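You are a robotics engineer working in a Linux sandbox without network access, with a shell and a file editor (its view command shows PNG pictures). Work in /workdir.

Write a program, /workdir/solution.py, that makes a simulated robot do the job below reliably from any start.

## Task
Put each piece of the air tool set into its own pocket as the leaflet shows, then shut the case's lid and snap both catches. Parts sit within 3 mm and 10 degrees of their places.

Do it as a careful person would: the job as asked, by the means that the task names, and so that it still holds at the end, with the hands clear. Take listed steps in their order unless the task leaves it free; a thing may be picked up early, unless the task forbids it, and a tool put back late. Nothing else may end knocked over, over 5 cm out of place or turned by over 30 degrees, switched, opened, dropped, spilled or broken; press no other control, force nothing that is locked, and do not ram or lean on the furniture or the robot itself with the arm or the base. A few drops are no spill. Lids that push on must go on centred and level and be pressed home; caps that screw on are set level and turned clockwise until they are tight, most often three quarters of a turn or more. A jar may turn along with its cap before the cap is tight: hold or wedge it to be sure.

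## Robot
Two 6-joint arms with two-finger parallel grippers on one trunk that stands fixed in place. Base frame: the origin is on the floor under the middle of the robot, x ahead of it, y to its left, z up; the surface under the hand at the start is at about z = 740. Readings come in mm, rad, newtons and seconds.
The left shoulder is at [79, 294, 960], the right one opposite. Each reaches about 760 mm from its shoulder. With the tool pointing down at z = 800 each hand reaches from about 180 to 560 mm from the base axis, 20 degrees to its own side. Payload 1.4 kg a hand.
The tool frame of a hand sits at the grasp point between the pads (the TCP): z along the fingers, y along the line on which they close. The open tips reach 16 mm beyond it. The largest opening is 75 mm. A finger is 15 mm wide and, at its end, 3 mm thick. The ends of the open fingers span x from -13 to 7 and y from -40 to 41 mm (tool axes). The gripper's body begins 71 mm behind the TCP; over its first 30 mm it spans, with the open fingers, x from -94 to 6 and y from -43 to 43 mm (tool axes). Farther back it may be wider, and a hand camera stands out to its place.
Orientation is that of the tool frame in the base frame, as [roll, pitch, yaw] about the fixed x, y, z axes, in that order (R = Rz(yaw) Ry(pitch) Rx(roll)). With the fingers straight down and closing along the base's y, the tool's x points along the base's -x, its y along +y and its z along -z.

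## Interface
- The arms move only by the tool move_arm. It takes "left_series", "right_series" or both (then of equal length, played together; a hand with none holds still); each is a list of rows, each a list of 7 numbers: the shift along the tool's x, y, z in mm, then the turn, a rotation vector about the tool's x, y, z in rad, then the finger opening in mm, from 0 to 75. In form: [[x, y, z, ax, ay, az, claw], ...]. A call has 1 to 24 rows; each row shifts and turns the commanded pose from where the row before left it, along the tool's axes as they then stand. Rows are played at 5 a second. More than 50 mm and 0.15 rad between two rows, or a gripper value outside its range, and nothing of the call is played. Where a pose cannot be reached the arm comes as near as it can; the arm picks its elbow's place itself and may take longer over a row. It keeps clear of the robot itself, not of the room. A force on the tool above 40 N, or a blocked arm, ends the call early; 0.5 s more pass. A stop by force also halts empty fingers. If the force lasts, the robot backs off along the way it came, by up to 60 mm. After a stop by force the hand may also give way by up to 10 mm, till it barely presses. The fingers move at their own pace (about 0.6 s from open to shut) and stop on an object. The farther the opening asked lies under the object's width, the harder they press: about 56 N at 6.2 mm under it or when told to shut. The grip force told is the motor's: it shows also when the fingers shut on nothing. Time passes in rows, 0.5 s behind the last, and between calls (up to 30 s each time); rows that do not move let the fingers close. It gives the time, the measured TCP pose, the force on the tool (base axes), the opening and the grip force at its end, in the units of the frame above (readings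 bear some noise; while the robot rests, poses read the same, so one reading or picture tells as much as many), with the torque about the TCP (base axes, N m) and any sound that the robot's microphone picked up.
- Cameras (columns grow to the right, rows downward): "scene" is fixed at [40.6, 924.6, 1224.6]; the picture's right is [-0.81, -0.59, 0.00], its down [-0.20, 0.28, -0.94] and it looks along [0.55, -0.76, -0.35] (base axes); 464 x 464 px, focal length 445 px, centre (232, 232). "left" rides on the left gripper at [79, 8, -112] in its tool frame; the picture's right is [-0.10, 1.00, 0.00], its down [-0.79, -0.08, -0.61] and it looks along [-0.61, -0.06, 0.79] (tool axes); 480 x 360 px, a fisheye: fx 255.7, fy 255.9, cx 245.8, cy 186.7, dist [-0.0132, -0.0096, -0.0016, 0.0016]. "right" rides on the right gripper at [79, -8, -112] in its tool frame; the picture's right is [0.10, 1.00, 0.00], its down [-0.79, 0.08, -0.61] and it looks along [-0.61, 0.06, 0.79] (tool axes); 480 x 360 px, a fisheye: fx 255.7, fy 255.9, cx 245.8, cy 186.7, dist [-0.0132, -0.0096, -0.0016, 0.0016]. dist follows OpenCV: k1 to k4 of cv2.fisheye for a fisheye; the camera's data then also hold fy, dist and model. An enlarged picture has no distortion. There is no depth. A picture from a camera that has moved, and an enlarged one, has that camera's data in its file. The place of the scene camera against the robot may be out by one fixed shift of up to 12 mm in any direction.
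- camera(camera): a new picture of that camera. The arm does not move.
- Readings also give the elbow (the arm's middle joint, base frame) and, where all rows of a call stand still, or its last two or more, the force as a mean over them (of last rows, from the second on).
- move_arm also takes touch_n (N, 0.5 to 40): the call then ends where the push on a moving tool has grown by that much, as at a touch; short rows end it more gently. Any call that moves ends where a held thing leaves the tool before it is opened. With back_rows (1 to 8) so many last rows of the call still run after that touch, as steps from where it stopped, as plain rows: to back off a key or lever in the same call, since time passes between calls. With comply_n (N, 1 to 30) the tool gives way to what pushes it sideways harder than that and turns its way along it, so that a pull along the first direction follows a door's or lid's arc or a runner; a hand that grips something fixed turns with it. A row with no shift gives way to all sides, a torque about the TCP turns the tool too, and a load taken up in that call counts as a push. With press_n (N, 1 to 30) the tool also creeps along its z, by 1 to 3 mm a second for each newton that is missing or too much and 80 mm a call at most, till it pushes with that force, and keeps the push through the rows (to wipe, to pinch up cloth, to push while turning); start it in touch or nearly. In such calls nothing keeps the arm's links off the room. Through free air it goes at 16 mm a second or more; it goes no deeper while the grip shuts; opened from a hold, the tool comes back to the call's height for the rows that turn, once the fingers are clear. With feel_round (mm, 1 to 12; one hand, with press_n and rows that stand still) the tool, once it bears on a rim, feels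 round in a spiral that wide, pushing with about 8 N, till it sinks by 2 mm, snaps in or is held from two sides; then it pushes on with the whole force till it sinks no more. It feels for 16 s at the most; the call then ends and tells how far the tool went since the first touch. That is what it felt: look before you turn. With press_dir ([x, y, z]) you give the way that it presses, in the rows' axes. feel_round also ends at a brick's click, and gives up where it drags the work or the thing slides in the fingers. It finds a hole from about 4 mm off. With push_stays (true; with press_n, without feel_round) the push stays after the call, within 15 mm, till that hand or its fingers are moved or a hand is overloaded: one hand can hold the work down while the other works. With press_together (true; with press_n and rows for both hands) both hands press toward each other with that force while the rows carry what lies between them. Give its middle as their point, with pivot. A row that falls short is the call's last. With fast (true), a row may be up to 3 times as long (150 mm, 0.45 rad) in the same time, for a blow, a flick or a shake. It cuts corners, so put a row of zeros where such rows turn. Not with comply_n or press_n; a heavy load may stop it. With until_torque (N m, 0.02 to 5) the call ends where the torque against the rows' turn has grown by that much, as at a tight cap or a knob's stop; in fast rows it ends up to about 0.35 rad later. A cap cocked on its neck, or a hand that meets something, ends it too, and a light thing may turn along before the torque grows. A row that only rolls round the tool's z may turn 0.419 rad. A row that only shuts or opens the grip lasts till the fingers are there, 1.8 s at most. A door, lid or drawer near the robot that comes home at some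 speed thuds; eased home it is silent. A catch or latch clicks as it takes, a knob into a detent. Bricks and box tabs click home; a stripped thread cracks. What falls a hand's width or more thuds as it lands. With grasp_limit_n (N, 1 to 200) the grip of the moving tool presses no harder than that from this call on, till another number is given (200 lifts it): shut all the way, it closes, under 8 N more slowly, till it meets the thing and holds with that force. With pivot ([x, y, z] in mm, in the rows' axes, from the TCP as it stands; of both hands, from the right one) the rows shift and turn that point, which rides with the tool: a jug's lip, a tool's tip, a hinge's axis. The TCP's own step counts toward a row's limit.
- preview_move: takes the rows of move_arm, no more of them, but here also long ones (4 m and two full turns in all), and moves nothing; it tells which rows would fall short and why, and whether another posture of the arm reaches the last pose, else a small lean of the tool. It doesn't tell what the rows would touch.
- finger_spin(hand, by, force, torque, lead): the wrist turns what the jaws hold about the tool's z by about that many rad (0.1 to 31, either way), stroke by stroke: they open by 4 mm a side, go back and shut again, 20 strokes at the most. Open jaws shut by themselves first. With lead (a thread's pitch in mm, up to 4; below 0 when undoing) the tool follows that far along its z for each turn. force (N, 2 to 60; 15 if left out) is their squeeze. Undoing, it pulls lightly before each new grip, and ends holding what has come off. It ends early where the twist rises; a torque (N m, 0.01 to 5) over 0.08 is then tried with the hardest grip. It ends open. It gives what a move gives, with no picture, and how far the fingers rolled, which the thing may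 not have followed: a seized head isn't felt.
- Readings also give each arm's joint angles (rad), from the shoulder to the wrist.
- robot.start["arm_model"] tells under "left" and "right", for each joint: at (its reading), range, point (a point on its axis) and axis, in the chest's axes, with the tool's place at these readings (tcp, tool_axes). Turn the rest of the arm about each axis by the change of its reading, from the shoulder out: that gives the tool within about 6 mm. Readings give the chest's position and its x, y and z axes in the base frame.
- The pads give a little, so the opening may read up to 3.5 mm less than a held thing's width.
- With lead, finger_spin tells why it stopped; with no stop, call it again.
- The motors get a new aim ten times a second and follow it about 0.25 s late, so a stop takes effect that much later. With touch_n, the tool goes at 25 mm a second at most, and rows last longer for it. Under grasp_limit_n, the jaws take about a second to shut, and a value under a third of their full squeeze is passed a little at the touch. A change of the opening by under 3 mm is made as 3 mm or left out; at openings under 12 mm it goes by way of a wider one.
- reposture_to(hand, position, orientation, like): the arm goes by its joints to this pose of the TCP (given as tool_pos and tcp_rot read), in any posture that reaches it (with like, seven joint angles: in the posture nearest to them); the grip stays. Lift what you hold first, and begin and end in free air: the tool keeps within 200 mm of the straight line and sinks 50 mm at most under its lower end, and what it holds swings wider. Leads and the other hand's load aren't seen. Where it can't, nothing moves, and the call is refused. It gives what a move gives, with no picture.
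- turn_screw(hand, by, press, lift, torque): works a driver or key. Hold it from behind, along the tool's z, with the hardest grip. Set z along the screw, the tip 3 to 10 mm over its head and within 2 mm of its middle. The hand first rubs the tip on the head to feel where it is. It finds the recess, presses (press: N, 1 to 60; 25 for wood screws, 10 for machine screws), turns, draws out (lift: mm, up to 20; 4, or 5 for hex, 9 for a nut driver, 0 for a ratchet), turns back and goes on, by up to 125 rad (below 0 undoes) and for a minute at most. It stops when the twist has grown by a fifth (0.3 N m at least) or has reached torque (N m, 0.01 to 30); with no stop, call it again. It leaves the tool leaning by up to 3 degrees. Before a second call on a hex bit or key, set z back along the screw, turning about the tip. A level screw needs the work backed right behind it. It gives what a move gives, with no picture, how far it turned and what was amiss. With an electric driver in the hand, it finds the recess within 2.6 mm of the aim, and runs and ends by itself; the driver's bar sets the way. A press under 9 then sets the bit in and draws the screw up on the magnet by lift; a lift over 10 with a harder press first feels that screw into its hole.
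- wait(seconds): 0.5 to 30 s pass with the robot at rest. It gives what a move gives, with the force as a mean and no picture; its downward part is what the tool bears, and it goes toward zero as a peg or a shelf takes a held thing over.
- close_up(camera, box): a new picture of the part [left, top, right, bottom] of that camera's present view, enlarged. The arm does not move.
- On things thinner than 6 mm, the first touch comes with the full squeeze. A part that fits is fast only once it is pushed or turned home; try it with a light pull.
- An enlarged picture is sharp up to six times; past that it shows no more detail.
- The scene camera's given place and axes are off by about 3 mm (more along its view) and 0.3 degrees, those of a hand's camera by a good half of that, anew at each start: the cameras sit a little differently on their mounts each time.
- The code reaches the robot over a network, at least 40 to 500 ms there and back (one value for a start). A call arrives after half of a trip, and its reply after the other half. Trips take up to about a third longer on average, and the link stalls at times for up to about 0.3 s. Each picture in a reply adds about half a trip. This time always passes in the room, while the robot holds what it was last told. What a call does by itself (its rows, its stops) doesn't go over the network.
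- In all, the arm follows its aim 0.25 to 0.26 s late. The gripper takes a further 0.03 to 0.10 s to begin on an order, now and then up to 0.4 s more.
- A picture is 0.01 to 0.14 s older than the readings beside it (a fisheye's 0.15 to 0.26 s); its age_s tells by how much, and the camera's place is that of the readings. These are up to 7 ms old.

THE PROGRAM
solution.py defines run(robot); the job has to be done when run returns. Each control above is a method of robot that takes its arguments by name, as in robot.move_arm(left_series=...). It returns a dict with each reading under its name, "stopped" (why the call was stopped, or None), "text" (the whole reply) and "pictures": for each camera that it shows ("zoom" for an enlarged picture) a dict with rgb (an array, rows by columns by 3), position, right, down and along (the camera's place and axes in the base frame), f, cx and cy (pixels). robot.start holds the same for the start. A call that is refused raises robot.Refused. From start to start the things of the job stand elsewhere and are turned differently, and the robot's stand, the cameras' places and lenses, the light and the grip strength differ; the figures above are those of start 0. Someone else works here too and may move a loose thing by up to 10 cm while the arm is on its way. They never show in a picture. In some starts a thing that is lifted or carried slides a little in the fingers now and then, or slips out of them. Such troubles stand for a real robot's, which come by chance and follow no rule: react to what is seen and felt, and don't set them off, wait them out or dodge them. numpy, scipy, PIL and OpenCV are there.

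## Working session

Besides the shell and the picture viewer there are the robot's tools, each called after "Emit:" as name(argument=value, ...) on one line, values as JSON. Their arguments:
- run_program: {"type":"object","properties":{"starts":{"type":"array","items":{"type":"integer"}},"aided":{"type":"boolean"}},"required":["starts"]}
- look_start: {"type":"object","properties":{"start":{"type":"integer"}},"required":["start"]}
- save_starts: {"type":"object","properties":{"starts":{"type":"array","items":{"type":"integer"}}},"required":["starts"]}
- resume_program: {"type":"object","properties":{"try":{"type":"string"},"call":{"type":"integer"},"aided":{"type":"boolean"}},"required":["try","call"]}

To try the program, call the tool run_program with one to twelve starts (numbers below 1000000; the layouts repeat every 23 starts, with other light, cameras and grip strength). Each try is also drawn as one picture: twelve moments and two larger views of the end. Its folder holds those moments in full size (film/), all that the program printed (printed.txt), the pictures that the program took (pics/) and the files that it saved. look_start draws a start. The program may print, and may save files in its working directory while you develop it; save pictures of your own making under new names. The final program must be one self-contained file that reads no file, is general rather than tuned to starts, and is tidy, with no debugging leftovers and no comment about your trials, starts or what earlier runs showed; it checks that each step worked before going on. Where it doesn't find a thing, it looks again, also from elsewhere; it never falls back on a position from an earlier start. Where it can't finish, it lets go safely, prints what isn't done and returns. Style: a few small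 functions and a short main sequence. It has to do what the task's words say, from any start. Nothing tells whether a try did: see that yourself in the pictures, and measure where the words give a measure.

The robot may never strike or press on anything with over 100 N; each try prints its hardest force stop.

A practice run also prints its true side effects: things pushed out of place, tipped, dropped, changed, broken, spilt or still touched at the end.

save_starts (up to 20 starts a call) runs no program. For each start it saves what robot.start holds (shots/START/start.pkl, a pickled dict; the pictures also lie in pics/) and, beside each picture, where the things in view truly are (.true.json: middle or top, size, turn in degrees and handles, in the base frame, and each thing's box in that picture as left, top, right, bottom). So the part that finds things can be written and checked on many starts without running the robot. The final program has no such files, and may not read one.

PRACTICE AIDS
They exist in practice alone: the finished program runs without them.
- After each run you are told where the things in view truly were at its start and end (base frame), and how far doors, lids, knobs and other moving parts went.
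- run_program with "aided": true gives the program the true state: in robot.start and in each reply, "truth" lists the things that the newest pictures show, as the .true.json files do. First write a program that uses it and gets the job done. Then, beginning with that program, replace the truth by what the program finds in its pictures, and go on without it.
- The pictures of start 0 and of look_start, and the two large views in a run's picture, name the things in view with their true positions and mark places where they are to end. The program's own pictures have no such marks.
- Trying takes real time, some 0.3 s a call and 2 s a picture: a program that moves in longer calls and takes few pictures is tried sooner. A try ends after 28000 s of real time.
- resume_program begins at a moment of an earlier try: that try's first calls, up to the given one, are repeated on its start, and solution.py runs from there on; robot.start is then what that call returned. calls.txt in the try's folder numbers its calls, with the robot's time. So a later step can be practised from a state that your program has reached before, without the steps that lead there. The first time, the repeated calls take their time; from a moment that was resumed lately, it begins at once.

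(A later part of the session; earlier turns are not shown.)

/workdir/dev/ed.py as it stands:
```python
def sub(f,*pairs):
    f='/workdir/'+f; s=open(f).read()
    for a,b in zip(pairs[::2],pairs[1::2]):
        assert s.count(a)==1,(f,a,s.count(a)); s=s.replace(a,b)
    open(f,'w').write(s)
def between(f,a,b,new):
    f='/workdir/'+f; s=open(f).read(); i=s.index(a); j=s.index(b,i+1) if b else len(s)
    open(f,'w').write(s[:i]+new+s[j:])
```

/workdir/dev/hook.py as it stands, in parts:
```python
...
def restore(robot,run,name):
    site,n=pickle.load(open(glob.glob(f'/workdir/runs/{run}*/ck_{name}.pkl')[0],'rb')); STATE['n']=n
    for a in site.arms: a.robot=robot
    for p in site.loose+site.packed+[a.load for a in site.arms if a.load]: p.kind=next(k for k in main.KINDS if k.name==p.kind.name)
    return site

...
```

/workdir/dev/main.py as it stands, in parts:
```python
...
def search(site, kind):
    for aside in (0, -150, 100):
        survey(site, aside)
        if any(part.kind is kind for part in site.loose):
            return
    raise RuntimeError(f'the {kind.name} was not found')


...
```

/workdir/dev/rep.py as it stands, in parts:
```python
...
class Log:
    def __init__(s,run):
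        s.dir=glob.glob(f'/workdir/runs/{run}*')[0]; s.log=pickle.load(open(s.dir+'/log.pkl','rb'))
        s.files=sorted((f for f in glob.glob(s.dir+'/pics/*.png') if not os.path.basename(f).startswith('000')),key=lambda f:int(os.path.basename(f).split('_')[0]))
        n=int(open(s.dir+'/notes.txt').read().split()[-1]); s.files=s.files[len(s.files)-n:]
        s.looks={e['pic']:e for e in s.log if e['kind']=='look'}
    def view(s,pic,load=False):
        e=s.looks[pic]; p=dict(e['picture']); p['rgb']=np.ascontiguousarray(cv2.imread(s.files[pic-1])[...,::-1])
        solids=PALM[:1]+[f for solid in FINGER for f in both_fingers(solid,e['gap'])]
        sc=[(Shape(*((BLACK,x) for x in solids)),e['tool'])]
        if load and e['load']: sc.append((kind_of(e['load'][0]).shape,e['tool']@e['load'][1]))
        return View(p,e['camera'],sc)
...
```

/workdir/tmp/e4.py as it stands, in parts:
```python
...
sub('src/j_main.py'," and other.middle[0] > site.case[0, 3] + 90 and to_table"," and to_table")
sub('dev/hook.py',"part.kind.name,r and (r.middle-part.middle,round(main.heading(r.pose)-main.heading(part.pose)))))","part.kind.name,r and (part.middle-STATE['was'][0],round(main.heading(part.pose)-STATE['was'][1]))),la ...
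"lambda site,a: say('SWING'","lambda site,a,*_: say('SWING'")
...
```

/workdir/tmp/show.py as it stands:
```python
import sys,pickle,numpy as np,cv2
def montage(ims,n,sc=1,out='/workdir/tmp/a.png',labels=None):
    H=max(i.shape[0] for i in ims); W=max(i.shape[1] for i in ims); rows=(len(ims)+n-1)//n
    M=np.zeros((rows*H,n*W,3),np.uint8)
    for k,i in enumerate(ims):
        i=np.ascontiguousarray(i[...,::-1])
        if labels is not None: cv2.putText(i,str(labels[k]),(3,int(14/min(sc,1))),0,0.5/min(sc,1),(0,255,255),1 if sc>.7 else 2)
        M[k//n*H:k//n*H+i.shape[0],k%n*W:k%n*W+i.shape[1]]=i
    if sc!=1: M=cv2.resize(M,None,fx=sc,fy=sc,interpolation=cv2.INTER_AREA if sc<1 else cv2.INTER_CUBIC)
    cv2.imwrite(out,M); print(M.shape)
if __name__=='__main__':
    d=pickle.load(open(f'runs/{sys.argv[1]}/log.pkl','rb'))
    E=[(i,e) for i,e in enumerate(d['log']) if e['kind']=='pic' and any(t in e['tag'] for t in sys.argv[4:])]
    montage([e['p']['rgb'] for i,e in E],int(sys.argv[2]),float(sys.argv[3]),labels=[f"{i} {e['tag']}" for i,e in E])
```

Emit:
run_program(starts=[1,2,4,7,16,22], aided=true)

```text
start 1: the program ran to its end; ended at 800 s after 334 calls; force stops 0; side effects: none; picture: runs/027_start1/film.png
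truly, at the start (base frame, mm): blow gun middle [652.0, 335.0, 751.0], turned 128.0 degrees; dial gauge middle [663.0, -10.0, 752.0], turned -78.0 degrees; thread tape roll middle [521.0, -217.0, 749.0], turned -163.0 degrees; tire chuck middle [369.0, 268.0, 749.0], turned -107.0 degrees; quick coupler middle [625.0, -122.0, 762.0], turned 101.0 degrees; hex reducer middle [561.0, -404.0, 755.0], turned -12.0 degrees; quick coupler middle [622.0, -395.0, 762.0], turned -26.0 degrees; hex reducer middle [346.0, -238.0, 755.0], turned 37.0 degrees; steel nipple middle [605.0, -195.0, 760.0], turned -5.0 degrees; steel nipple middle [354.0, 47.0, 760.0], turned 75.0 degrees; steel nipple middle [373.0, -100.0, 760.0], turned -105.0 degrees; tee connector middle [652.0, 494.0, 748.0], turned -143.0 degrees; elbow connector middle [446.0, 402.0, 748.0], turned -1.0 degrees; straight connector middle [492.0, 334.0, 748.0], turned -88.0 degrees; left case catch middle [396.0, 135.0, 757.0], turned to 60.0 degrees (shut 0.0, open 60.0); air tool case middle [502.0, 50.0, 752.0], turned -90.0 degrees
truly, at the end (base frame, mm): blow gun middle [534.0, 113.0, 766.0], turned -90.0 degrees; dial gauge middle [663.0, -10.0, 752.0], turned -78.0 degrees; thread tape roll middle [551.0, -53.0, 767.0], turned -140.0 degrees; tire chuck middle [442.0, 123.0, 768.0], turned -90.0 degrees; quick coupler middle [625.0, -122.0, 762.0], turned 101.0 degrees; hex reducer middle [561.0, -404.0, 755.0], turned -12.0 degrees; quick coupler middle [622.0, -395.0, 762.0], turned -26.0 degrees; hex reducer middle [346.0, -238.0, 755.0], turned 37.0 degrees; steel nipple middle [461.0, 47.0, 774.0], turned 28.0 degrees; steel nipple middle [481.0, 17.0, 774.0], turned 30.0 degrees; steel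 nipple middle [442.0, 17.0, 774.0], turned -90.0 degrees; tee connector middle [522.0, 92.0, 767.0], turned -90.0 degrees; elbow connector middle [480.0, 88.0, 767.0], turned -90.0 degrees; straight connector middle [474.0, 148.0, 768.0], turned -90.0 degrees; right case catch middle [396.0, -35.0, 757.0], turned to 60.0 degrees (shut 0.0, open 60.0); air tool case middle [501.0, 50.0, 752.0], turned -90.0 degrees
truly, parts that move: left case catch turns from 0 (shut) to 60 (open) degrees: 60 at the start, 60 to 60 on the way, 60 at the end; right case catch turns from 0 (shut) to 60 (open) degrees: 60 at the start, 60 to 60 on the way, 60 at the end; clear case lid turns from 0 (shut) to 108 (open) degrees: 108 at the start, 108 to 108 on the way, 108 at the end
>> Setback: the blow gun slipped out of the jaws.
>> Setback: no way to get at the dial gauge.
>> Setback: no way to get at the dial gauge.
>> Setback: no way to get at the dial gauge.
>> Setback: no way to get at the dial gauge.
>> Setback: no way to get at the dial gauge.
>> Setback: no way to get at the dial gauge.
main.Trouble: too many setbacks
real 573.03 cpu 114.92 calls 334 pics 143

start 2: the program ran to its end; ended at 835 s after 399 calls; force stops 0; side effects: none; picture: runs/027_start2/film.png
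truly, at the start (base frame, mm): blow gun middle [603.0, 461.0, 751.0], turned 141.0 degrees; dial gauge middle [568.0, -377.0, 752.0], turned 159.0 degrees; thread tape roll middle [324.0, -355.0, 749.0], turned -89.0 degrees; tire chuck middle [466.0, 396.0, 749.0], turned -103.0 degrees; quick coupler middle [380.0, -245.0, 762.0], turned 111.0 degrees; hex reducer middle [484.0, -181.0, 755.0], turned 173.0 degrees; quick coupler middle [299.0, -193.0, 762.0], turned 98.0 degrees; hex reducer middle [633.0, -204.0, 755.0], turned 2.0 degrees; steel nipple middle [711.0, 31.0, 760.0], turned 146.0 degrees; steel nipple middle [394.0, -154.0, 760.0], turned -4.0 degrees; steel nipple middle [327.0, -139.0, 760.0], turned 19.0 degrees; tee connector middle [297.0, 154.0, 748.0], turned -61.0 degrees; elbow connector middle [485.0, 242.0, 748.0], turned 23.0 degrees; straight connector middle [374.0, 312.0, 748.0], turned -39.0 degrees; left case catch middle [346.0, 135.0, 757.0], turned to 60.0 degrees (shut 0.0, open 60.0); air tool case middle [452.0, 50.0, 752.0], turned -90.0 degrees
truly, at the end (base frame, mm): blow gun middle [483.0, 113.0, 766.0], turned -90.0 degrees; dial gauge middle [491.0, 13.0, 771.0], turned -91.0 degrees; thread tape roll middle [501.0, -52.0, 767.0], turned -68.0 degrees; tire chuck middle [391.0, 121.0, 768.0], turned -90.0 degrees; quick coupler middle [443.0, -62.0, 770.0], turned 73.0 degrees; hex reducer middle [442.0, -23.0, 772.0], turned -150.0 degrees; quick coupler middle [396.0, -63.0, 770.0], turned 139.0 degrees; hex reducer middle [397.0, -23.0, 772.0], turned 30.0 degrees; steel nipple middle [415.0, 40.0, 777.0], turned 82.0 degrees; steel nipple middle [430.0, 16.0, 774.0], turned 31.0 degrees; steel nipple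 middle [392.0, 16.0, 774.0], turned 92.0 degrees; tee connector middle [474.0, 92.0, 767.0], turned -90.0 degrees; elbow connector middle [429.0, 86.0, 767.0], turned -90.0 degrees; straight connector middle [424.0, 147.0, 768.0], turned -90.0 degrees
truly, parts that move: left case catch turns from 0 (shut) to 60 (open) degrees: 60 at the start, 0 to 60 on the way, 0 at the end; right case catch turns from 0 (shut) to 60 (open) degrees: 60 at the start, -0 to 60 on the way, 0 at the end; clear case lid turns from 0 (shut) to 108 (open) degrees: 108 at the start, 0.1 to 108 on the way, 0.2 at the end
real 631.40 cpu 88.74 calls 399 pics 141

start 4: the program ran to its end; ended at 886 s after 462 calls; force stops 0; side effects: none; picture: runs/027_start4/film.png
truly, at the start (base frame, mm): blow gun middle [560.0, 228.0, 751.0], turned 49.0 degrees; dial gauge middle [601.0, -367.0, 752.0], turned 155.0 degrees; thread tape roll middle [470.0, -383.0, 749.0], turned 88.0 degrees; tire chuck middle [456.0, 168.0, 749.0], turned -94.0 degrees; quick coupler middle [482.0, -496.0, 762.0], turned 143.0 degrees; hex reducer middle [535.0, -239.0, 755.0], turned -163.0 degrees; quick coupler middle [509.0, -326.0, 762.0], turned 123.0 degrees; hex reducer middle [431.0, -521.0, 755.0], turned 118.0 degrees; steel nipple middle [767.0, -345.0, 760.0], turned 16.0 degrees; steel nipple middle [337.0, -252.0, 760.0], turned -84.0 degrees; steel nipple middle [663.0, -253.0, 760.0], turned 88.0 degrees; tee connector middle [352.0, 88.0, 748.0], turned -48.0 degrees; elbow connector middle [481.0, 391.0, 748.0], turned -119.0 degrees; straight connector middle [369.0, 204.0, 748.0], turned -79.0 degrees; left case catch middle [396.0, 35.0, 757.0], turned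 to 60.0 degrees (shut 0.0, open 60.0); air tool case middle [501.0, -50.0, 752.0], turned -90.0 degrees
truly, at the end (base frame, mm): blow gun middle [534.0, 14.0, 766.0], turned -91.0 degrees; dial gauge middle [540.0, -89.0, 766.0], turned -91.0 degrees; thread tape roll middle [551.0, -151.0, 767.0], turned 107.0 degrees; tire chuck middle [441.0, 25.0, 770.0], turned -90.0 degrees; quick coupler middle [492.0, -163.0, 770.0], turned -177.0 degrees; hex reducer middle [493.0, -121.0, 772.0], turned -150.0 degrees; quick coupler middle [447.0, -161.0, 770.0], turned 122.0 degrees; hex reducer middle [445.0, -122.0, 772.0], turned 150.0 degrees; steel nipple middle [461.0, -53.0, 774.0], turned 30.0 degrees; steel nipple middle [480.0, -83.0, 774.0], turned -150.0 degrees; steel nipple middle [442.0, -82.0, 774.0], turned 91.0 degrees; tee connector middle [524.0, -9.0, 767.0], turned -90.0 degrees; elbow connector middle [481.0, -13.0, 767.0], turned -90.0 degrees; straight connector middle [476.0, 47.0, 768.0], turned -90.0 degrees; clear case lid middle [502.0, -50.0, 792.0], turned to -0.0 degrees (shut 0.0, open 108.0); right case catch middle [396.0, -135.0, 757.0], turned to 60.0 degrees (shut 0.0, open 60.0)
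truly, parts that move: left case catch turns from 0 (shut) to 60 (open) degrees: 60 at the start, -0 to 60 on the way, -0 at the end; right case catch turns from 0 (shut) to 60 (open) degrees: 60 at the start, 60 to 60 on the way, 60 at the end; clear case lid turns from 0 (shut) to 108 (open) degrees: 108 at the start, -0 to 108 on the way, -0 at the end
>> Setback: the case was not found again.
>> Setback: the case was not found again.
>> Setback: the case was not found again.
>> Setback: the case was not found again.
>> Setback: the case was not found again.
>> Setback: the case was not found again.
main.Trouble: too many setbacks
real 626.85 cpu 115.69 calls 462 pics 184

start 7: the program ran to its end; ended at 771 s after 390 calls; force stops 0; side effects: none; picture: runs/027_start7/film.png
truly, at the start (base frame, mm): blow gun middle [596.0, 259.0, 751.0], turned -42.0 degrees; dial gauge middle [557.0, -164.0, 752.0], turned 158.0 degrees; thread tape roll middle [492.0, -371.0, 749.0], turned -64.0 degrees; tire chuck middle [308.0, 339.0, 749.0], turned -135.0 degrees; quick coupler middle [353.0, -208.0, 762.0], turned 158.0 degrees; hex reducer middle [360.0, -255.0, 755.0], turned -130.0 degrees; quick coupler middle [275.0, -323.0, 762.0], turned -131.0 degrees; hex reducer middle [247.0, -77.0, 755.0], turned 150.0 degrees; steel nipple middle [457.0, -152.0, 760.0], turned -91.0 degrees; steel nipple middle [263.0, 51.0, 760.0], turned 21.0 degrees; steel nipple middle [414.0, -355.0, 760.0], turned -145.0 degrees; tee connector middle [467.0, 344.0, 748.0], turned 5.0 degrees; elbow connector middle [397.0, 231.0, 748.0], turned 105.0 degrees; straight connector middle [270.0, 466.0, 748.0], turned 91.0 degrees; left case catch middle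 [296.0, 135.0, 757.0], turned to 60.0 degrees (shut 0.0, open 60.0); air tool case middle [402.0, 50.0, 752.0], turned -90.0 degrees
truly, at the end (base frame, mm): blow gun middle [437.0, 113.0, 766.0], turned -90.0 degrees; dial gauge middle [441.0, 11.0, 771.0], turned -89.0 degrees; thread tape roll middle [451.0, -52.0, 767.0], turned 37.0 degrees; tire chuck middle [342.0, 124.0, 770.0], turned -90.0 degrees; quick coupler middle [346.0, -61.0, 770.0], turned 139.0 degrees; hex reducer middle [394.0, -23.0, 772.0], turned 149.0 degrees; quick coupler middle [393.0, -61.0, 770.0], turned -94.0 degrees; hex reducer middle [345.0, -22.0, 772.0], turned 90.0 degrees; steel nipple middle [361.0, 47.0, 774.0], turned -30.0 degrees; steel nipple middle [341.0, 17.0, 774.0], turned 90.0 degrees; steel nipple middle [379.0, 17.0, 774.0], turned -90.0 degrees; tee connector middle [423.0, 91.0, 767.0], turned -90.0 degrees; elbow connector middle [379.0, 87.0, 767.0], turned -91.0 degrees; straight connector middle [376.0, 148.0, 768.0], turned 90.0 degrees
truly, parts that move: left case catch turns from 0 (shut) to 60 (open) degrees: 60 at the start, -0 to 60 on the way, -0 at the end; right case catch turns from 0 (shut) to 60 (open) degrees: 60 at the start, 0.1 to 60 on the way, 0.1 at the end; clear case lid turns from 0 (shut) to 108 (open) degrees: 108 at the start, -0 to 108 on the way, -0 at the end
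real 582.53 cpu 80.37 calls 390 pics 146

start 16: the program ran to its end; ended at 300 s after 180 calls; force stops 0; side effects: none; picture: runs/027_start16/film.png
truly, at the start (base frame, mm): blow gun middle [447.0, 197.0, 751.0], turned -3.0 degrees; dial gauge middle [460.0, -558.0, 752.0], turned 124.0 degrees; thread tape roll middle [312.0, -264.0, 749.0], turned -40.0 degrees; tire chuck middle [310.0, 255.0, 749.0], turned -83.0 degrees; quick coupler middle [368.0, -403.0, 762.0], turned 86.0 degrees; hex reducer middle [405.0, -248.0, 755.0], turned -69.0 degrees; quick coupler middle [255.0, -507.0, 762.0], turned 24.0 degrees; hex reducer middle [471.0, -296.0, 755.0], turned 158.0 degrees; steel nipple middle [260.0, -189.0, 760.0], turned 35.0 degrees; steel nipple middle [243.0, -343.0, 760.0], turned 51.0 degrees; steel nipple middle [460.0, -468.0, 760.0], turned -52.0 degrees; tee connector middle [634.0, 265.0, 748.0], turned 165.0 degrees; elbow connector middle [550.0, -98.0, 748.0], turned -101.0 degrees; straight connector middle [262.0, 162.0, 748.0], turned 177.0 degrees; left case catch middle [296.0, 35.0, 757.0], turned to 60.0 degrees (shut 0.0, open 60.0); right case catch middle [296.0, -135.0, 757.0], turned to 60.0 degrees (shut 0.0, open 60.0)
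truly, at the end (base frame, mm): blow gun middle [447.0, 197.0, 751.0], turned -3.0 degrees; dial gauge middle [460.0, -558.0, 752.0], turned 124.0 degrees; thread tape roll middle [312.0, -264.0, 749.0], turned -40.0 degrees; tire chuck middle [310.0, 255.0, 749.0], turned -83.0 degrees; quick coupler middle [368.0, -403.0, 762.0], turned 86.0 degrees; hex reducer middle [405.0, -248.0, 755.0], turned -69.0 degrees; quick coupler middle [255.0, -507.0, 762.0], turned 24.0 degrees; hex reducer middle [471.0, -296.0, 755.0], turned 158.0 degrees; steel nipple middle [260.0, -189.0, 760.0], turned 35.0 degrees; steel nipple middle [243.0, -343.0, 760.0], turned 51.0 degrees; steel nipple middle [460.0, -468.0, 760.0], turned -52.0 degrees; tee connector middle [634.0, 265.0, 748.0], turned 165.0 degrees; elbow connector middle [550.0, -98.0, 748.0], turned -101.0 degrees; straight connector middle [375.0, 49.0, 767.0], turned 90.0 degrees; clear case lid middle [550.0, -50.0, 843.0], turned to 108.0 degrees (shut 0.0, open 108.0); air tool case middle [401.0, -50.0, 752.0], turned -90.0 degrees
truly, parts that move: left case catch turns from 0 (shut) to 60 (open) degrees: 60 at the start, 60 to 60 on the way, 60 at the end; right case catch turns from 0 (shut) to 60 (open) degrees: 60 at the start, 60 to 60 on the way, 60 at the end; clear case lid turns from 0 (shut) to 108 (open) degrees: 108 at the start, 108 to 108 on the way, 108 at the end
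RuntimeError: the elbow connector was not found
real 316.48 cpu 89.12 calls 180 pics 107

start 22: the program ran to its end; ended at 594 s after 272 calls; force stops 0; side effects: none; picture: runs/027_start22/film.png
truly, at the start (base frame, mm): blow gun middle [663.0, 315.0, 751.0], turned 158.0 degrees; dial gauge middle [501.0, -312.0, 752.0], turned 102.0 degrees; thread tape roll middle [664.0, -25.0, 749.0], turned -159.0 degrees; tire chuck middle [523.0, 381.0, 749.0], turned -121.0 degrees; quick coupler middle [406.0, -107.0, 762.0], turned 148.0 degrees; hex reducer middle [332.0, -6.0, 755.0], turned -163.0 degrees; quick coupler middle [543.0, -226.0, 762.0], turned 49.0 degrees; hex reducer middle [368.0, -238.0, 755.0], turned -14.0 degrees; steel nipple middle [432.0, -227.0, 760.0], turned -26.0 degrees; steel nipple middle [598.0, -149.0, 760.0], turned 96.0 degrees; steel nipple middle [651.0, -228.0, 760.0], turned -100.0 degrees; tee connector middle [590.0, 603.0, 748.0], turned 69.0 degrees; elbow connector middle [448.0, 491.0, 748.0], turned 33.0 degrees; straight connector middle [622.0, 466.0, 748.0], turned 75.0 degrees; left case catch middle [396.0, 185.0, 757.0], turned to 60.0 degrees (shut 0.0, open 60.0); right case catch middle [396.0, 15.0, 757.0], turned to 60.0 degrees (shut 0.0, open 60.0)
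truly, at the end (base frame, mm): blow gun middle [536.0, 163.0, 766.0], turned -91.0 degrees; dial gauge middle [501.0, -312.0, 752.0], turned 102.0 degrees; thread tape roll middle [664.0, -25.0, 749.0], turned -159.0 degrees; tire chuck middle [441.0, 174.0, 768.0], turned -90.0 degrees; quick coupler middle [406.0, -107.0, 762.0], turned 148.0 degrees; hex reducer middle [332.0, -6.0, 755.0], turned -163.0 degrees; quick coupler middle [543.0, -226.0, 762.0], turned 49.0 degrees; hex reducer middle [368.0, -238.0, 755.0], turned -14.0 degrees; steel nipple middle [480.0, 67.0, 774.0], turned 32.0 degrees; steel nipple middle [460.0, 98.0, 774.0], turned 149.0 degrees; steel nipple middle [441.0, 67.0, 774.0], turned -28.0 degrees; tee connector middle [523.0, 141.0, 767.0], turned -90.0 degrees; elbow connector middle [479.0, 135.0, 767.0], turned -89.0 degrees; straight connector middle [474.0, 198.0, 767.0], turned 92.0 degrees; right case catch middle [396.0, 15.0, 757.0], turned to 60.0 degrees (shut 0.0, open 60.0); air tool case middle [502.0, 100.0, 752.0], turned -90.0 degrees
truly, parts that move: left case catch turns from 0 (shut) to 60 (open) degrees: 60 at the start, 60 to 60 on the way, 60 at the end; right case catch turns from 0 (shut) to 60 (open) degrees: 60 at the start, 60 to 60 on the way, 60 at the end; clear case lid turns from 0 (shut) to 108 (open) degrees: 108 at the start, 108 to 108 on the way, 108 at the end
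>> Setback: no way to get at the tape roll.
>> Setback: no way to get at the tape roll.
>> Setback: no way to get at the tape roll.
>> Setback: no way to get at the tape roll.
>> Setback: no way to get at the tape roll.
>> Setback: no way to get at the tape roll.
main.Trouble: too many setbacks
real 457.45 cpu 83.25 calls 272 pics 105
```

```bash
cd /workdir && grep -h "SEATED" runs/027_start*/notes.txt | sed 's/  */ /g' | cut -c1-150 | grep -e NOT -e gauge -e chuck; echo; W=170 ./n 027_start2 | grep -n -A28 "PICK dial" | head -50
```

```text
[163] SEATED pic 73 tire chuck met 0.93 [-0.9 0.4 0.1] mid [-61.6 72.7 3. ] TRUE [-59. 73. 4.] yaw 0 tilt 10 case [501.0,
[146] SEATED pic 67 tire chuck met 0.74 [ 1. -0. -0.1] mid [-61.6 72.7 3. ] TRUE [-61. 72. 4.] yaw 0 tilt 17 case [451.0,
[264] NOT SEATED pic 100 steel nipple met 0.28 [0.6 0. 0. ] mid [-43.6 -1.8 10.5] TRUE [-37. -10. 13.] yaw 173 tilt 33 case [451.
[299] NOT SEATED pic 112 dial gauge met 0.57 [1.8 1.5 0.5] mid [ 35.3 -37.8 2.5] TRUE [ 40. -37. 7.] yaw -1 tilt 8 case [451.0,
[164] NOT SEATED pic 70 tire chuck met 0.58 [0.4 1.4 0.2] mid [-61.5 72.7 3. ] TRUE [-61. 74. 4.] yaw 0 tilt 3 case [502.0, 
[106] NOT SEATED pic 53 elbow connector met 0.93 [ 2.1 0.7 -0.5] mid [-25.7 36.3 3.1] TRUE [-20. 37. 3.] yaw 0 tilt 0 case [501.0, 
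[145] NOT SEATED pic 65 tire chuck met 0.44 [0.4 1. 0.4] mid [-61.5 72.7 3. ] TRUE [-60. 75. 6.] yaw 0 tilt 9 case [501.0, 
[305] SEATED pic 117 dial gauge met 0.85 [-0.1 -1.5 -0.7] mid [ 35.3 -37.8 2.5] TRUE [ 38. -39. 2.] yaw -1 tilt 0 case [502.0,
[144] NOT SEATED pic 65 tire chuck met 0.52 [ 0.8 -0.5 0. ] mid [-61.6 72.7 3. ] TRUE [-61. 74. 6.] yaw 0 tilt 9 case [402.0, 
[287] NOT SEATED pic 117 dial gauge met 0.53 [0.8 0.2 1.5] mid [ 35.2 -37.8 2.5] TRUE [ 39. -39. 7.] yaw 2 tilt 8 case [402.0, 

91:[284] PICK dial gauge right [ 572.8 -370.7 752. ] z0 0.00 yaw -44 pitch -28 w 50 t 580.90
92-[290] load pic 109 met 0.83 n 1 gap 47.60 grip [ 0.6 -0.5 -0.9 -1.4 0.7 -3. ]
93-[290] INSERT yaw 58 pitch -29 q [0.58, 0.96, 1.24, 0.48, 1.36, -0.38] z -9.44
94-[292] load pic 110 met 0.84 n 1 gap 47.60 grip [ 0.6 -0.5 -0.9 -1.4 0.7 -3. ]
95-[292] case met 0.75 miss [-1.6 -0.6 24.7 -0.3 0.1 0.1] z 15.25 znom 14.60 mid [ 33.7 -38.4 27.3] TRUE [ 38. -37. 27.] yaw -1 tilt 1 case [451.0,
96-[294] case met 0.71 miss [-1.2 0. 6.8 -0.1 0. 0.2] z -2.62 znom -3.26 mid [ 34.1 -37.8 9.4] TRUE [ 38. -37. 9.] yaw -1 tilt 1 case [451.0,
97-[299] NOT SEATED pic 112 dial gauge met 0.57 [1.8 1.5 0.5] mid [ 35.3 -37.8 2.5] TRUE [ 40. -37. 7.] yaw -1 tilt 8 case [451.0,
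98-[302] again pic 114 hex reducer False
99-[304] again pic 115 hex reducer (array([2.2, 2.6, 0. ]), -4)
100-[304] PICK hex reducer right [ 490.5 -174.7 755. ] z0 0.00 yaw 23 pitch -28 w 20.60 t 617.90
101-[310] load pic 117 met 0.96 n 1 gap 19.70 grip [-1.5 0.2 -0. 0.1 1.1 0.3]
102-[310] INSERT yaw 62 pitch -29 q [0.58, 0.72, 1.7, 0.27, 1.34, -0.44] z -5.49
103-[312] load pic 118 met 0.94 n 1 gap 19.70 grip [-1.5 0.2 -0. 0.1 1.1 0.3]
104-[312] case met 0.74 miss [-1. -0.9 20.4 -0.1 -0.1 -0.1] z 14.88 znom 15.27 mid [-11.5 -73.2 29.9] TRUE [ -9. -75. 30.] yaw -60 tilt 1 case [451.0
105-[314] case met 0.64 miss [ 0.6 0.7 -0.5 -0.1 -0. 0.2] z -6.02 znom -5.64 mid [-12.1 -71. 9. ] TRUE [ -9. -72. 10.] yaw -59 tilt 1 case [451.0
106-[318] SEATED pic 120 hex reducer met 0.90 [0. 0.6 0.6] mid [-11.7 -71.8 8. ] TRUE [ -9. -72. 8.] yaw -59 tilt 0 case [451.0
107-[320] again pic 121 hex reducer (array([-0.7, -2.1, -0. ]), -4)
108-[320] PICK hex reducer right [ 614.7 -150.1 755. ] z0 0.00 yaw 33 pitch -37 w 20.60 t 645.50
109-[326] load pic 123 met 0.87 n 1 gap 20.10 grip [-1.1 0.1 -1.9 -0.2 1.2 -0.2]
110-[326] INSERT yaw 61 pitch -38 q [0.62, 0.55, 2.09, -0.12, 1.3, -0.36] z -4.18
111-[328] load pic 124 met 0.76 n 1 gap 20.10 grip [-1.1 0.1 -1.9 -0.2 1.2 -0.2]
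112-[328] case met 0.79 miss [-2.8 -0.5 16.5 -0.1 0.7 -0.5] z 12.30 znom 12.41 mid [-59.5 -74.4 27.3] TRUE [-56. -76. 27.] yaw 120 tilt 0 case [451.0
113-[330] case met 0.69 miss [ 0.9 -0.8 -0.2 -0.3 -0.3 -0.1] z -4.40 znom -4.29 mid [-57.4 -71.5 10.6] TRUE [-54. -73. 11.] yaw 120 tilt 1 case [451.0
114-[334] SEATED pic 126 hex reducer met 0.98 [ 0.5 -0.6 0.3] mid [-58.5 -71.8 8. ] TRUE [-54. -73. 8.] yaw 120 tilt 0 case [451.0
115-[336] again pic 127 quick coupler (array([ 2. , 4.2, -0. ]), 0)
116-[336] PICK quick coupler right [ 388.1 -238.6 762. ] z0 0.00 yaw 10 pitch 0 w 25.40 t 675.20
117-[342] load pic 129 met 0.89 n 1 gap 23.80 grip [ 1.1 0.2 -1.4 0.2 -0.1 -0. ]
118-[342] INSERT yaw -29 pitch 0 q [0.48, 0.99, 1.15, 1.0, 1.57, 0.98] z -15.50
119-[344] load pic 130 met 0.91 n 1 gap 23.80 grip [ 1.1 0.2 -1.4 0.2 -0.1 -0. ]
```

```bash
cd /workdir && W=170 ./n 027_start7 | grep -A8 "PICK dial" | head -12;  W=170 ./n 027_start7 | grep -A10 "PICK tire" | head -12; W=170 ./n 027_start4 | grep -A8 "PICK tire" | head -12; W=170 ./n 027_start2 240 265; cat dev/show.py; cat > tmp/v.py <<'E'
from rep import *
# v.py run:pic,pic run:pic ...
ims=[]
for a in sys.argv[1:]:
    r,p=a.split(':'); L=Log(r)
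    for i in p.split(','): ims.append(cv2.resize(L.view(int(i)).picture['rgb'],(400,400)))
montage(ims,cols=min(4,len(ims)))
E
```

```text
[271] PICK dial gauge right [ 556.9 -157.3 752. ] z0 0.00 yaw -2 pitch -15 w 50 t 517.00
[277] load pic 114 met 0.74 n 36 gap 47.50 grip [-2.3 0.2 -0.7 -0. 0.4 0.2]
[277] INSERT yaw 110 pitch -16 q [0.66, 1.04, 1.02, 1.0, 1.31, -1.26] z -9.50
[280] load pic 115 met 0.78 n 1 gap 47.50 grip [-2.3 0.2 -0.7 -0. 0.4 0.2]
[280] case met 0.82 miss [-3.4 0.2 21.9 -0.1 0.2 -0. ] z 12.43 znom 12.57 mid [ 31.8 -37.5 24.5] TRUE [ 35. -38. 25.] yaw 1 tilt 1 case [402.0, 
[282] case met 0.83 miss [ 0.2 -1.6 5.9 -0.1 -0.2 0.1] z -3.55 znom -3.41 mid [ 35.4 -39.4 8.4] TRUE [ 39. -40. 9.] yaw 1 tilt 1 case [402.0, 
[287] NOT SEATED pic 117 dial gauge met 0.53 [0.8 0.2 1.5] mid [ 35.2 -37.8 2.5] TRUE [ 39. -39. 7.] yaw 2 tilt 8 case [402.0, 
[289] again pic 118 hex reducer (array([-2.5, 0.3, 0. ]), -1)
[289] PICK hex reducer right [ 361.8 -252.2 755. ] z0 0.00 yaw 80 pitch -15 w 20.60 t 550.50
[130] PICK tire chuck left [303.6 341.4 749. ] z0 0.00 yaw 45 pitch -15 w 12 t 253.50
[136] load pic 62 met 0.96 n 1 gap 11.50 grip [-1. 0.1 0.1 0. -0.5 -0.1]
[136] INSERT yaw 90 pitch -16 q [0.3, 0.43, 2.27, 0.36, 1.31, 1.89] z -4.53
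[138] load pic 63 met 0.98 n 1 gap 11.50 grip [-1. 0.1 0.1 0. -0.5 -0.1]
[138] case met 0.94 miss [-0.8 4.1 19.2 0.7 0.7 0.1] z 14.70 znom 14.76 mid [-62.2 76.7 23.7] TRUE [-60. 76. 24.] yaw 0 tilt 9 case [402.0, 
[140] case met 0.96 miss [-1.8 1.6 2. 0.2 0.6 0.1] z -2.56 znom -2.50 mid [-63.3 74.3 6.4] TRUE [-61. 74. 6.] yaw 0 tilt 10 case [402.0,
[144] NOT SEATED pic 65 tire chuck met 0.52 [ 0.8 -0.5 0. ] mid [-61.6 72.7 3. ] TRUE [-61. 74. 6.] yaw 0 tilt 9 case [402.0, 
[146] again pic 66 blow gun (array([ 3.2, -5.2, -0.1]), 0)
[146] PICK blow gun left [591.1 260.6 751. ] z0 0.00 yaw 34 pitch -15 w 21.70 t 280.60
[152] load pic 68 met 0.83 n 1 gap 22.30 grip [-0.4 -0.3 2.8 -0. -0.2 -0. ]
[152] INSERT yaw -14 pitch -15 q [0.36, 0.6, 1.86, 0.42, 1.6, 0.12] z -9.00
[130] PICK tire chuck left [462.5 166.6 749. ] z0 0.00 yaw -94 pitch 0 w 12 t 259.60
[137] load pic 62 met 0.99 n 1 gap 11.50 grip [-0.7 -0.4 -1.1 -0. 0.2 0.1]
[137] INSERT yaw -90 pitch 0 q [0.69, 1.11, 0.92, 1.11, 1.57, -0.88] z -3.04
[139] load pic 63 met 0.82 n 1 gap 11.50 grip [-0.7 -0.4 -1.1 -0. 0.2 0.1]
[139] case met 0.96 miss [-0.5 1.7 19.9 0. 0.4 0.2] z 16.86 znom 16.51 mid [-62. 74.4 25.9] TRUE [-58. 74. 28.] yaw 0 tilt 9 case [501.0, 
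[141] case met 0.96 miss [-2.6 2.2 0.6 0.3 0.3 0.3] z -2.42 znom -2.77 mid [-64.1 74.8 6.6] TRUE [-60. 75. 8.] yaw 0 tilt 9 case [501.0, 
[145] NOT SEATED pic 65 tire chuck met 0.44 [0.4 1. 0.4] mid [-61.5 72.7 3. ] TRUE [-60. 75. 6.] yaw 0 tilt 9 case [501.0, 
[147] again pic 66 blow gun (array([-1.5, -0.8, -0. ]), 1)
[147] PICK blow gun left [564.2 226.8 751. ] z0 0.00 yaw -54 pitch -15 w 21.70 t 292.20
[247] again pic 95 steel nipple (array([-1.7, 1.1, -0. ]), 2)
[247] PICK steel nipple left [565.8 306.1 760.5] z0 0.00 yaw 32 pitch -15 w 16.40 t 506.70
[254] load pic 97 met 0.94 n 1 gap 15.60 grip [-4.3 -0.5 -1.3 0.1 0.8 0.7]
[254] INSERT yaw -58 pitch -16 q [0.6, 0.7, 1.68, 0.51, 1.46, -0.4] z -7.74
[257] load pic 98 met 0.81 n 1 gap 15.60 grip [-4.3 -0.5 -1.3 0.1 0.8 0.7]
[257] case met 0.94 miss [-0.8 -0. 20.9 0. -0. 0.2] z 13.11 znom 15.17 mid [-44. -1.1 33.6] TRUE [-42. 0. 35.] yaw 181 tilt 1 case [451.0
[259] case met 0.91 miss [ 0.2 -0. 6. 0.1 0.1 -0.1] z -1.74 znom 0.33 mid [-43.5 -2. 18.8] TRUE [-42. 0. 21.] yaw 181 tilt 1 case [451.0
[264] NOT SEATED pic 100 steel nipple met 0.28 [0.6 0. 0. ] mid [-43.6 -1.8 10.5] TRUE [-37. -10. 13.] yaw 173 tilt 33 case [451.
[246] load pic 95 met 0.95 n 1 gap 15.70 grip [-1.4 0.6 -0.8 -0.2 1.3 -0.7]
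[246] INSERT yaw 59 pitch -29 q [0.76, 1.01, 1.14, 0.49, 1.43, -0.24] z -8.79
[248] load pic 96 met 0.86 n 1 gap 15.70 grip [-1.4 0.6 -0.8 -0.2 1.3 -0.7]
[248] case met 0.89 miss [-0.4 -2.5 26.6 -0.4 -0.3 -0.2] z 17.82 znom 17.99 mid [-41.8 -3.4 38.3] TRUE [-40. -5. 39.] yaw 239 tilt 1 case [502.0
[250] case met 0.88 miss [ 2.3 -1.9 8.1 -0.3 -0.8 -0. ] z -0.72 znom -0.55 mid [-41. -0.9 19.8] TRUE [-40. -3. 20.] yaw 239 tilt 1 case [502.0
[252] load pic 98 met 0.80 n 1 gap 15.70 grip [-1. 0.5 -1.6 -0.2 1.3 -0.7]
[252] case met 0.92 miss [-0.3 -1.2 17.8 0. 0. 0. ] z 9.01 znom 8.74 mid [-42.7 -2.7 29.5] TRUE [-41. -4. 30.] yaw 239 tilt 0 case [502.0
[254] case met 0.88 miss [ 0.7 0.8 2. -0.3 -0.4 0.2] z -6.77 znom -7.03 mid [-44.1 -0.9 13.8] TRUE [-42. -2. 14.] yaw 239 tilt 1 case [502.0
[261] SEATED pic 100 steel nipple met 0.82 [ 0.4 0.7 -0.9] mid [-43.6 -1.8 10.5] TRUE [-42. -2. 10.] yaw 239 tilt 0 case [502.0
[261] >> Setback: no way to get at the tape roll.
[264] RELOCATE pic 101 right met 0.95 [503.6 100.8] 0.17
[264] >> Setback: no way to get at the tape roll.cat: dev/show.py: No such file or directory
```

```bash
cd /workdir && cat tmp/show.py; ./py tmp/v.py 027_start2:111,112,99,100 027_start7:116,117,64,65
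```

```text
import sys,pickle,numpy as np,cv2
def montage(ims,n,sc=1,out='/workdir/tmp/a.png',labels=None):
    H=max(i.shape[0] for i in ims); W=max(i.shape[1] for i in ims); rows=(len(ims)+n-1)//n
    M=np.zeros((rows*H,n*W,3),np.uint8)
    for k,i in enumerate(ims):
        i=np.ascontiguousarray(i[...,::-1])
        if labels is not None: cv2.putText(i,str(labels[k]),(3,int(14/min(sc,1))),0,0.5/min(sc,1),(0,255,255),1 if sc>.7 else 2)
        M[k//n*H:k//n*H+i.shape[0],k%n*W:k%n*W+i.shape[1]]=i
    if sc!=1: M=cv2.resize(M,None,fx=sc,fy=sc,interpolation=cv2.INTER_AREA if sc<1 else cv2.INTER_CUBIC)
    cv2.imwrite(out,M); print(M.shape)
if __name__=='__main__':
    d=pickle.load(open(f'runs/{sys.argv[1]}/log.pkl','rb'))
    E=[(i,e) for i,e in enumerate(d['log']) if e['kind']=='pic' and any(t in e['tag'] for t in sys.argv[4:])]
    montage([e['p']['rgb'] for i,e in E],int(sys.argv[2]),float(sys.argv[3]),labels=[f"{i} {e['tag']}" for i,e in E])Traceback (most recent call last):
  File "/workdir/tmp/v.py", line 6, in <module>
    for i in p.split(','): ims.append(cv2.resize(L.view(int(i)).picture['rgb'],(400,400)))
                                                 ~~~~~~^^^^^^^^
  File "/workdir/dev/rep.py", line 15, in view
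    e=s.looks[pic]; p=dict(e['picture']); p['rgb']=np.ascontiguousarray(cv2.imread(s.files[pic-1])[...,::-1])
      ~~~~~~~^^^^^
KeyError: 111
```

View /workdir/tmp/a.png

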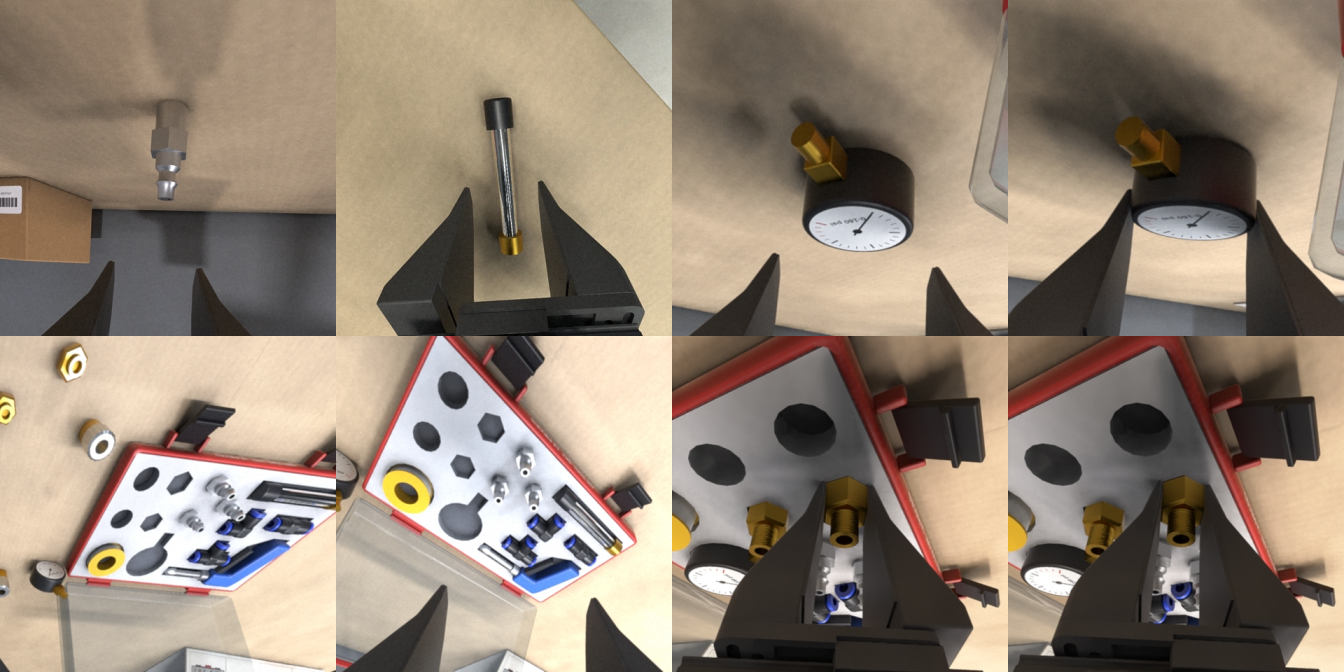

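```bash
cd /workdir && ./py - <<'E'
from ed import *
sub('dev/rep.py',"s.dir=glob.glob(f'/workdir/runs/{run}*')[0];","s.dir=sorted(glob.glob(f'/workdir/runs/{run}*'),key=len)[0];")
sub('dev/hook.py',"glob.glob(f'/workdir/runs/{run}*/ck_{name}.pkl')[0]","sorted(glob.glob(f'/workdir/runs/{run}*/ck_{name}.pkl'),key=len)[0]")
sub('n','/workdir/runs/$1*/notes.txt','$(ls -d /workdir/runs/$1* | head -1)/notes.txt')
sub('tmp/v.py',"montage(ims,cols=min(4,len(ims)))","montage(ims,min(4,len(ims)))","(400,400)","(340,340)")
E
./py tmp/v.py 027_start2:111,112,99,100 027_start7:116,117,64,65
```

```text
(680, 1360, 3)
```

View /workdir/tmp/a.png

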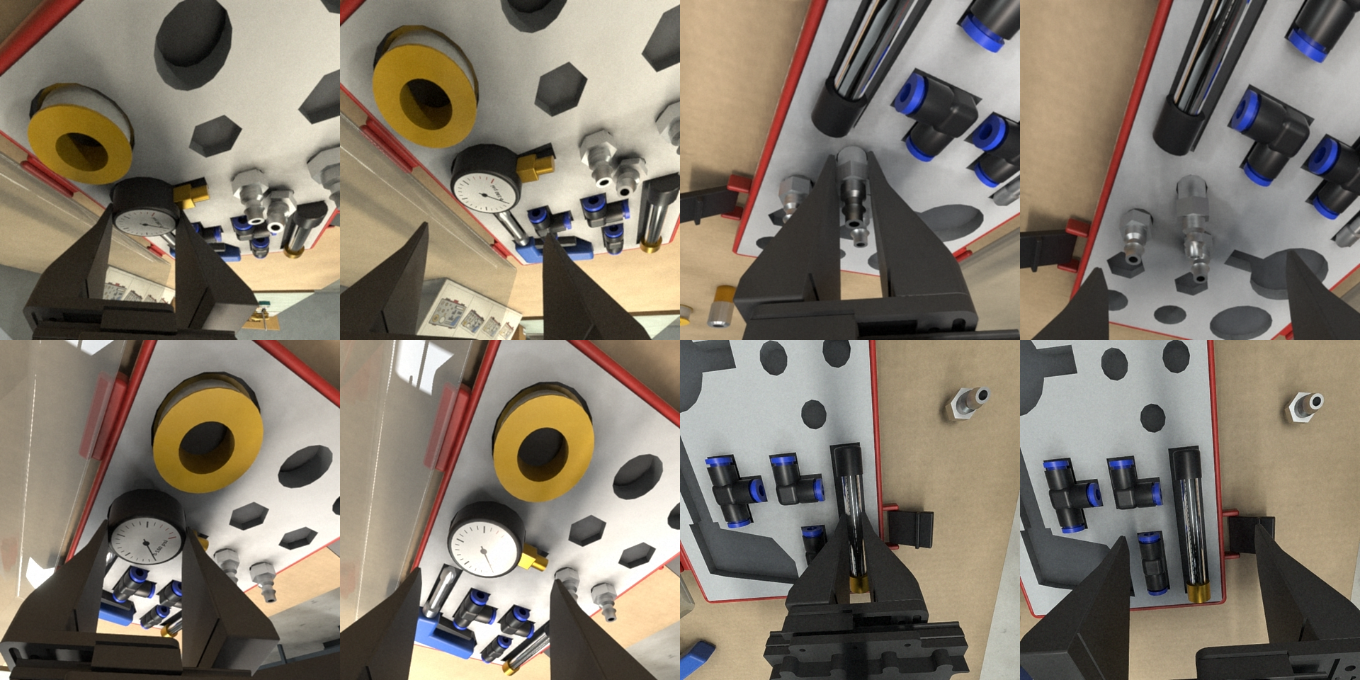

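```bash
cd /workdir && cat > tmp/s1.py <<'E'
import re,glob,sys,numpy as np,collections
rows=collections.defaultdict(list)
for f in sorted(sum((glob.glob(f'/workdir/runs/{r}*/notes.txt') for r in sys.argv[1:]),[])):
    cur=None
    for l in open(f):
        if ' INSERT ' in l: cur=dict(d=-float(l.split()[-1]),n=0)
        elif 'case met' in l and cur is not None and 'miss' in l:
            m=[float(x) for x in re.search(r'miss \[(.*?)\]',l).group(1).split()]; z=float(re.search(r'\] z (\S+)',l).group(1)); zn=float(re.search(r'znom (\S+)',l).group(1))
            if z<5: cur.update(m=m,z=z,zn=zn); cur['n']+=1
        elif 'SEATED' in l and cur and 'm' in cur:
            name=re.search(r'pic \d+ (\w+)',l).group(1); t=re.search(r'TRUE \[(.*?)\]',l); tz=float(t.group(1).split()[2]) if t else np.nan
            mid=float(re.search(r'mid \[(.*?)\]',l).group(1).split()[2])
            rows[name].append(f"{'!' if tz-mid>1.9 else ''}{'?' if 'NOT' in l else ''}{cur['n']}x d{cur['d']:.0f} z{cur['z']:.1f} ({cur['m'][0]:.1f},{cur['m'][1]:.1f})"); cur=None
for k,v in rows.items(): print(k,' | '.join(v))
E
./py tmp/s1.py 027
```

```text
straight 1x d5 z-5.5 (-1.1,-0.7) | 1x d5 z-5.4 (-0.3,-0.1) | 1x d5 z-4.8 (-1.1,-0.5) | 1x d3 z-4.2 (1.5,0.3) | 1x d4 z-4.5 (1.0,-0.6) | 1x d5 z-4.7 (-0.0,-0.1)
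elbow 2x d5 z-4.5 (1.2,1.5) | 2x d5 z-4.8 (-1.2,0.3) | 1x d5 z-4.7 (-0.2,-1.0) | ?1x d5 z-4.2 (0.7,0.9) | 1x d5 z-4.2 (-1.0,1.5)
tee 2x d3 z-4.2 (-1.2,0.9) | 1x d5 z-4.4 (1.3,1.4) | 2x d5 z-4.6 (-0.8,-0.3) | 1x d5 z-4.3 (-0.2,-0.1) | 1x d5 z-5.1 (-0.3,0.6)
tire 1x d4 z-6.0 (-0.7,0.1) | 1x d4 z-6.1 (-1.5,-0.8) | ?1x d3 z-5.1 (-1.6,1.1) | !?1x d3 z-2.4 (-2.6,2.2) | !?1x d5 z-2.6 (-1.8,1.6)
blow 3x d8 z-6.9 (-1.4,-0.5) | 1x d8 z-7.7 (-3.1,0.9) | 1x d6 z-6.5 (-1.9,0.9) | 5x d9 z-8.1 (-1.6,0.7) | 1x d9 z-8.4 (-0.9,1.1)
steel 2x d10 z-6.0 (0.8,-1.0) | 1x d8 z-6.7 (0.5,0.6) | 1x d10 z-5.5 (0.3,-0.7) | 1x d9 z-1.7 (0.3,0.4) | 1x d10 z-7.1 (-0.2,1.3) | !?1x d8 z-1.7 (0.2,-0.0) | 1x d10 z-4.1 (1.1,-0.4) | 1x d10 z-6.0 (0.6,0.9) | 2x d9 z-6.8 (0.7,0.8) | 1x d10 z-7.1 (0.9,0.6) | 1x d9 z-9.3 (0.3,0.6) | 1x d8 z-7.7 (1.0,-0.5) | 3x d10 z-6.6 (0.9,0.8) | 3x d9 z-6.7 (0.0,0.8) | 2x d8 z-7.5 (0.3,0.3)
tape 1x d6 z-6.3 (-0.7,-0.5) | 1x d6 z-5.0 (-0.3,0.2) | 1x d6 z-6.0 (0.6,0.5) | 4x d6 z-6.0 (0.0,-0.3)
dial !?1x d9 z-2.6 (-1.2,0.0) | 1x d10 z-9.5 (-1.0,-2.1) | !?1x d10 z-3.5 (0.2,-1.6)
hex 1x d5 z-6.0 (0.6,0.7) | 1x d4 z-4.4 (0.9,-0.8) | 1x d5 z-3.9 (1.1,-0.3) | 1x d6 z-6.8 (-0.6,0.1) | 2x d5 z-6.0 (1.2,0.6) | 1x d6 z-6.7 (-0.8,-0.4)
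quick 1x d16 z-7.5 (-0.6,0.0) | 1x d16 z-7.3 (0.5,0.5) | 3x d16 z-6.5 (-0.1,-0.3) | 1x d16 z-6.2 (0.6,1.2) | 1x d16 z-5.9 (0.3,0.8) | 1x d16 z-8.1 (-1.2,-0.2)
```

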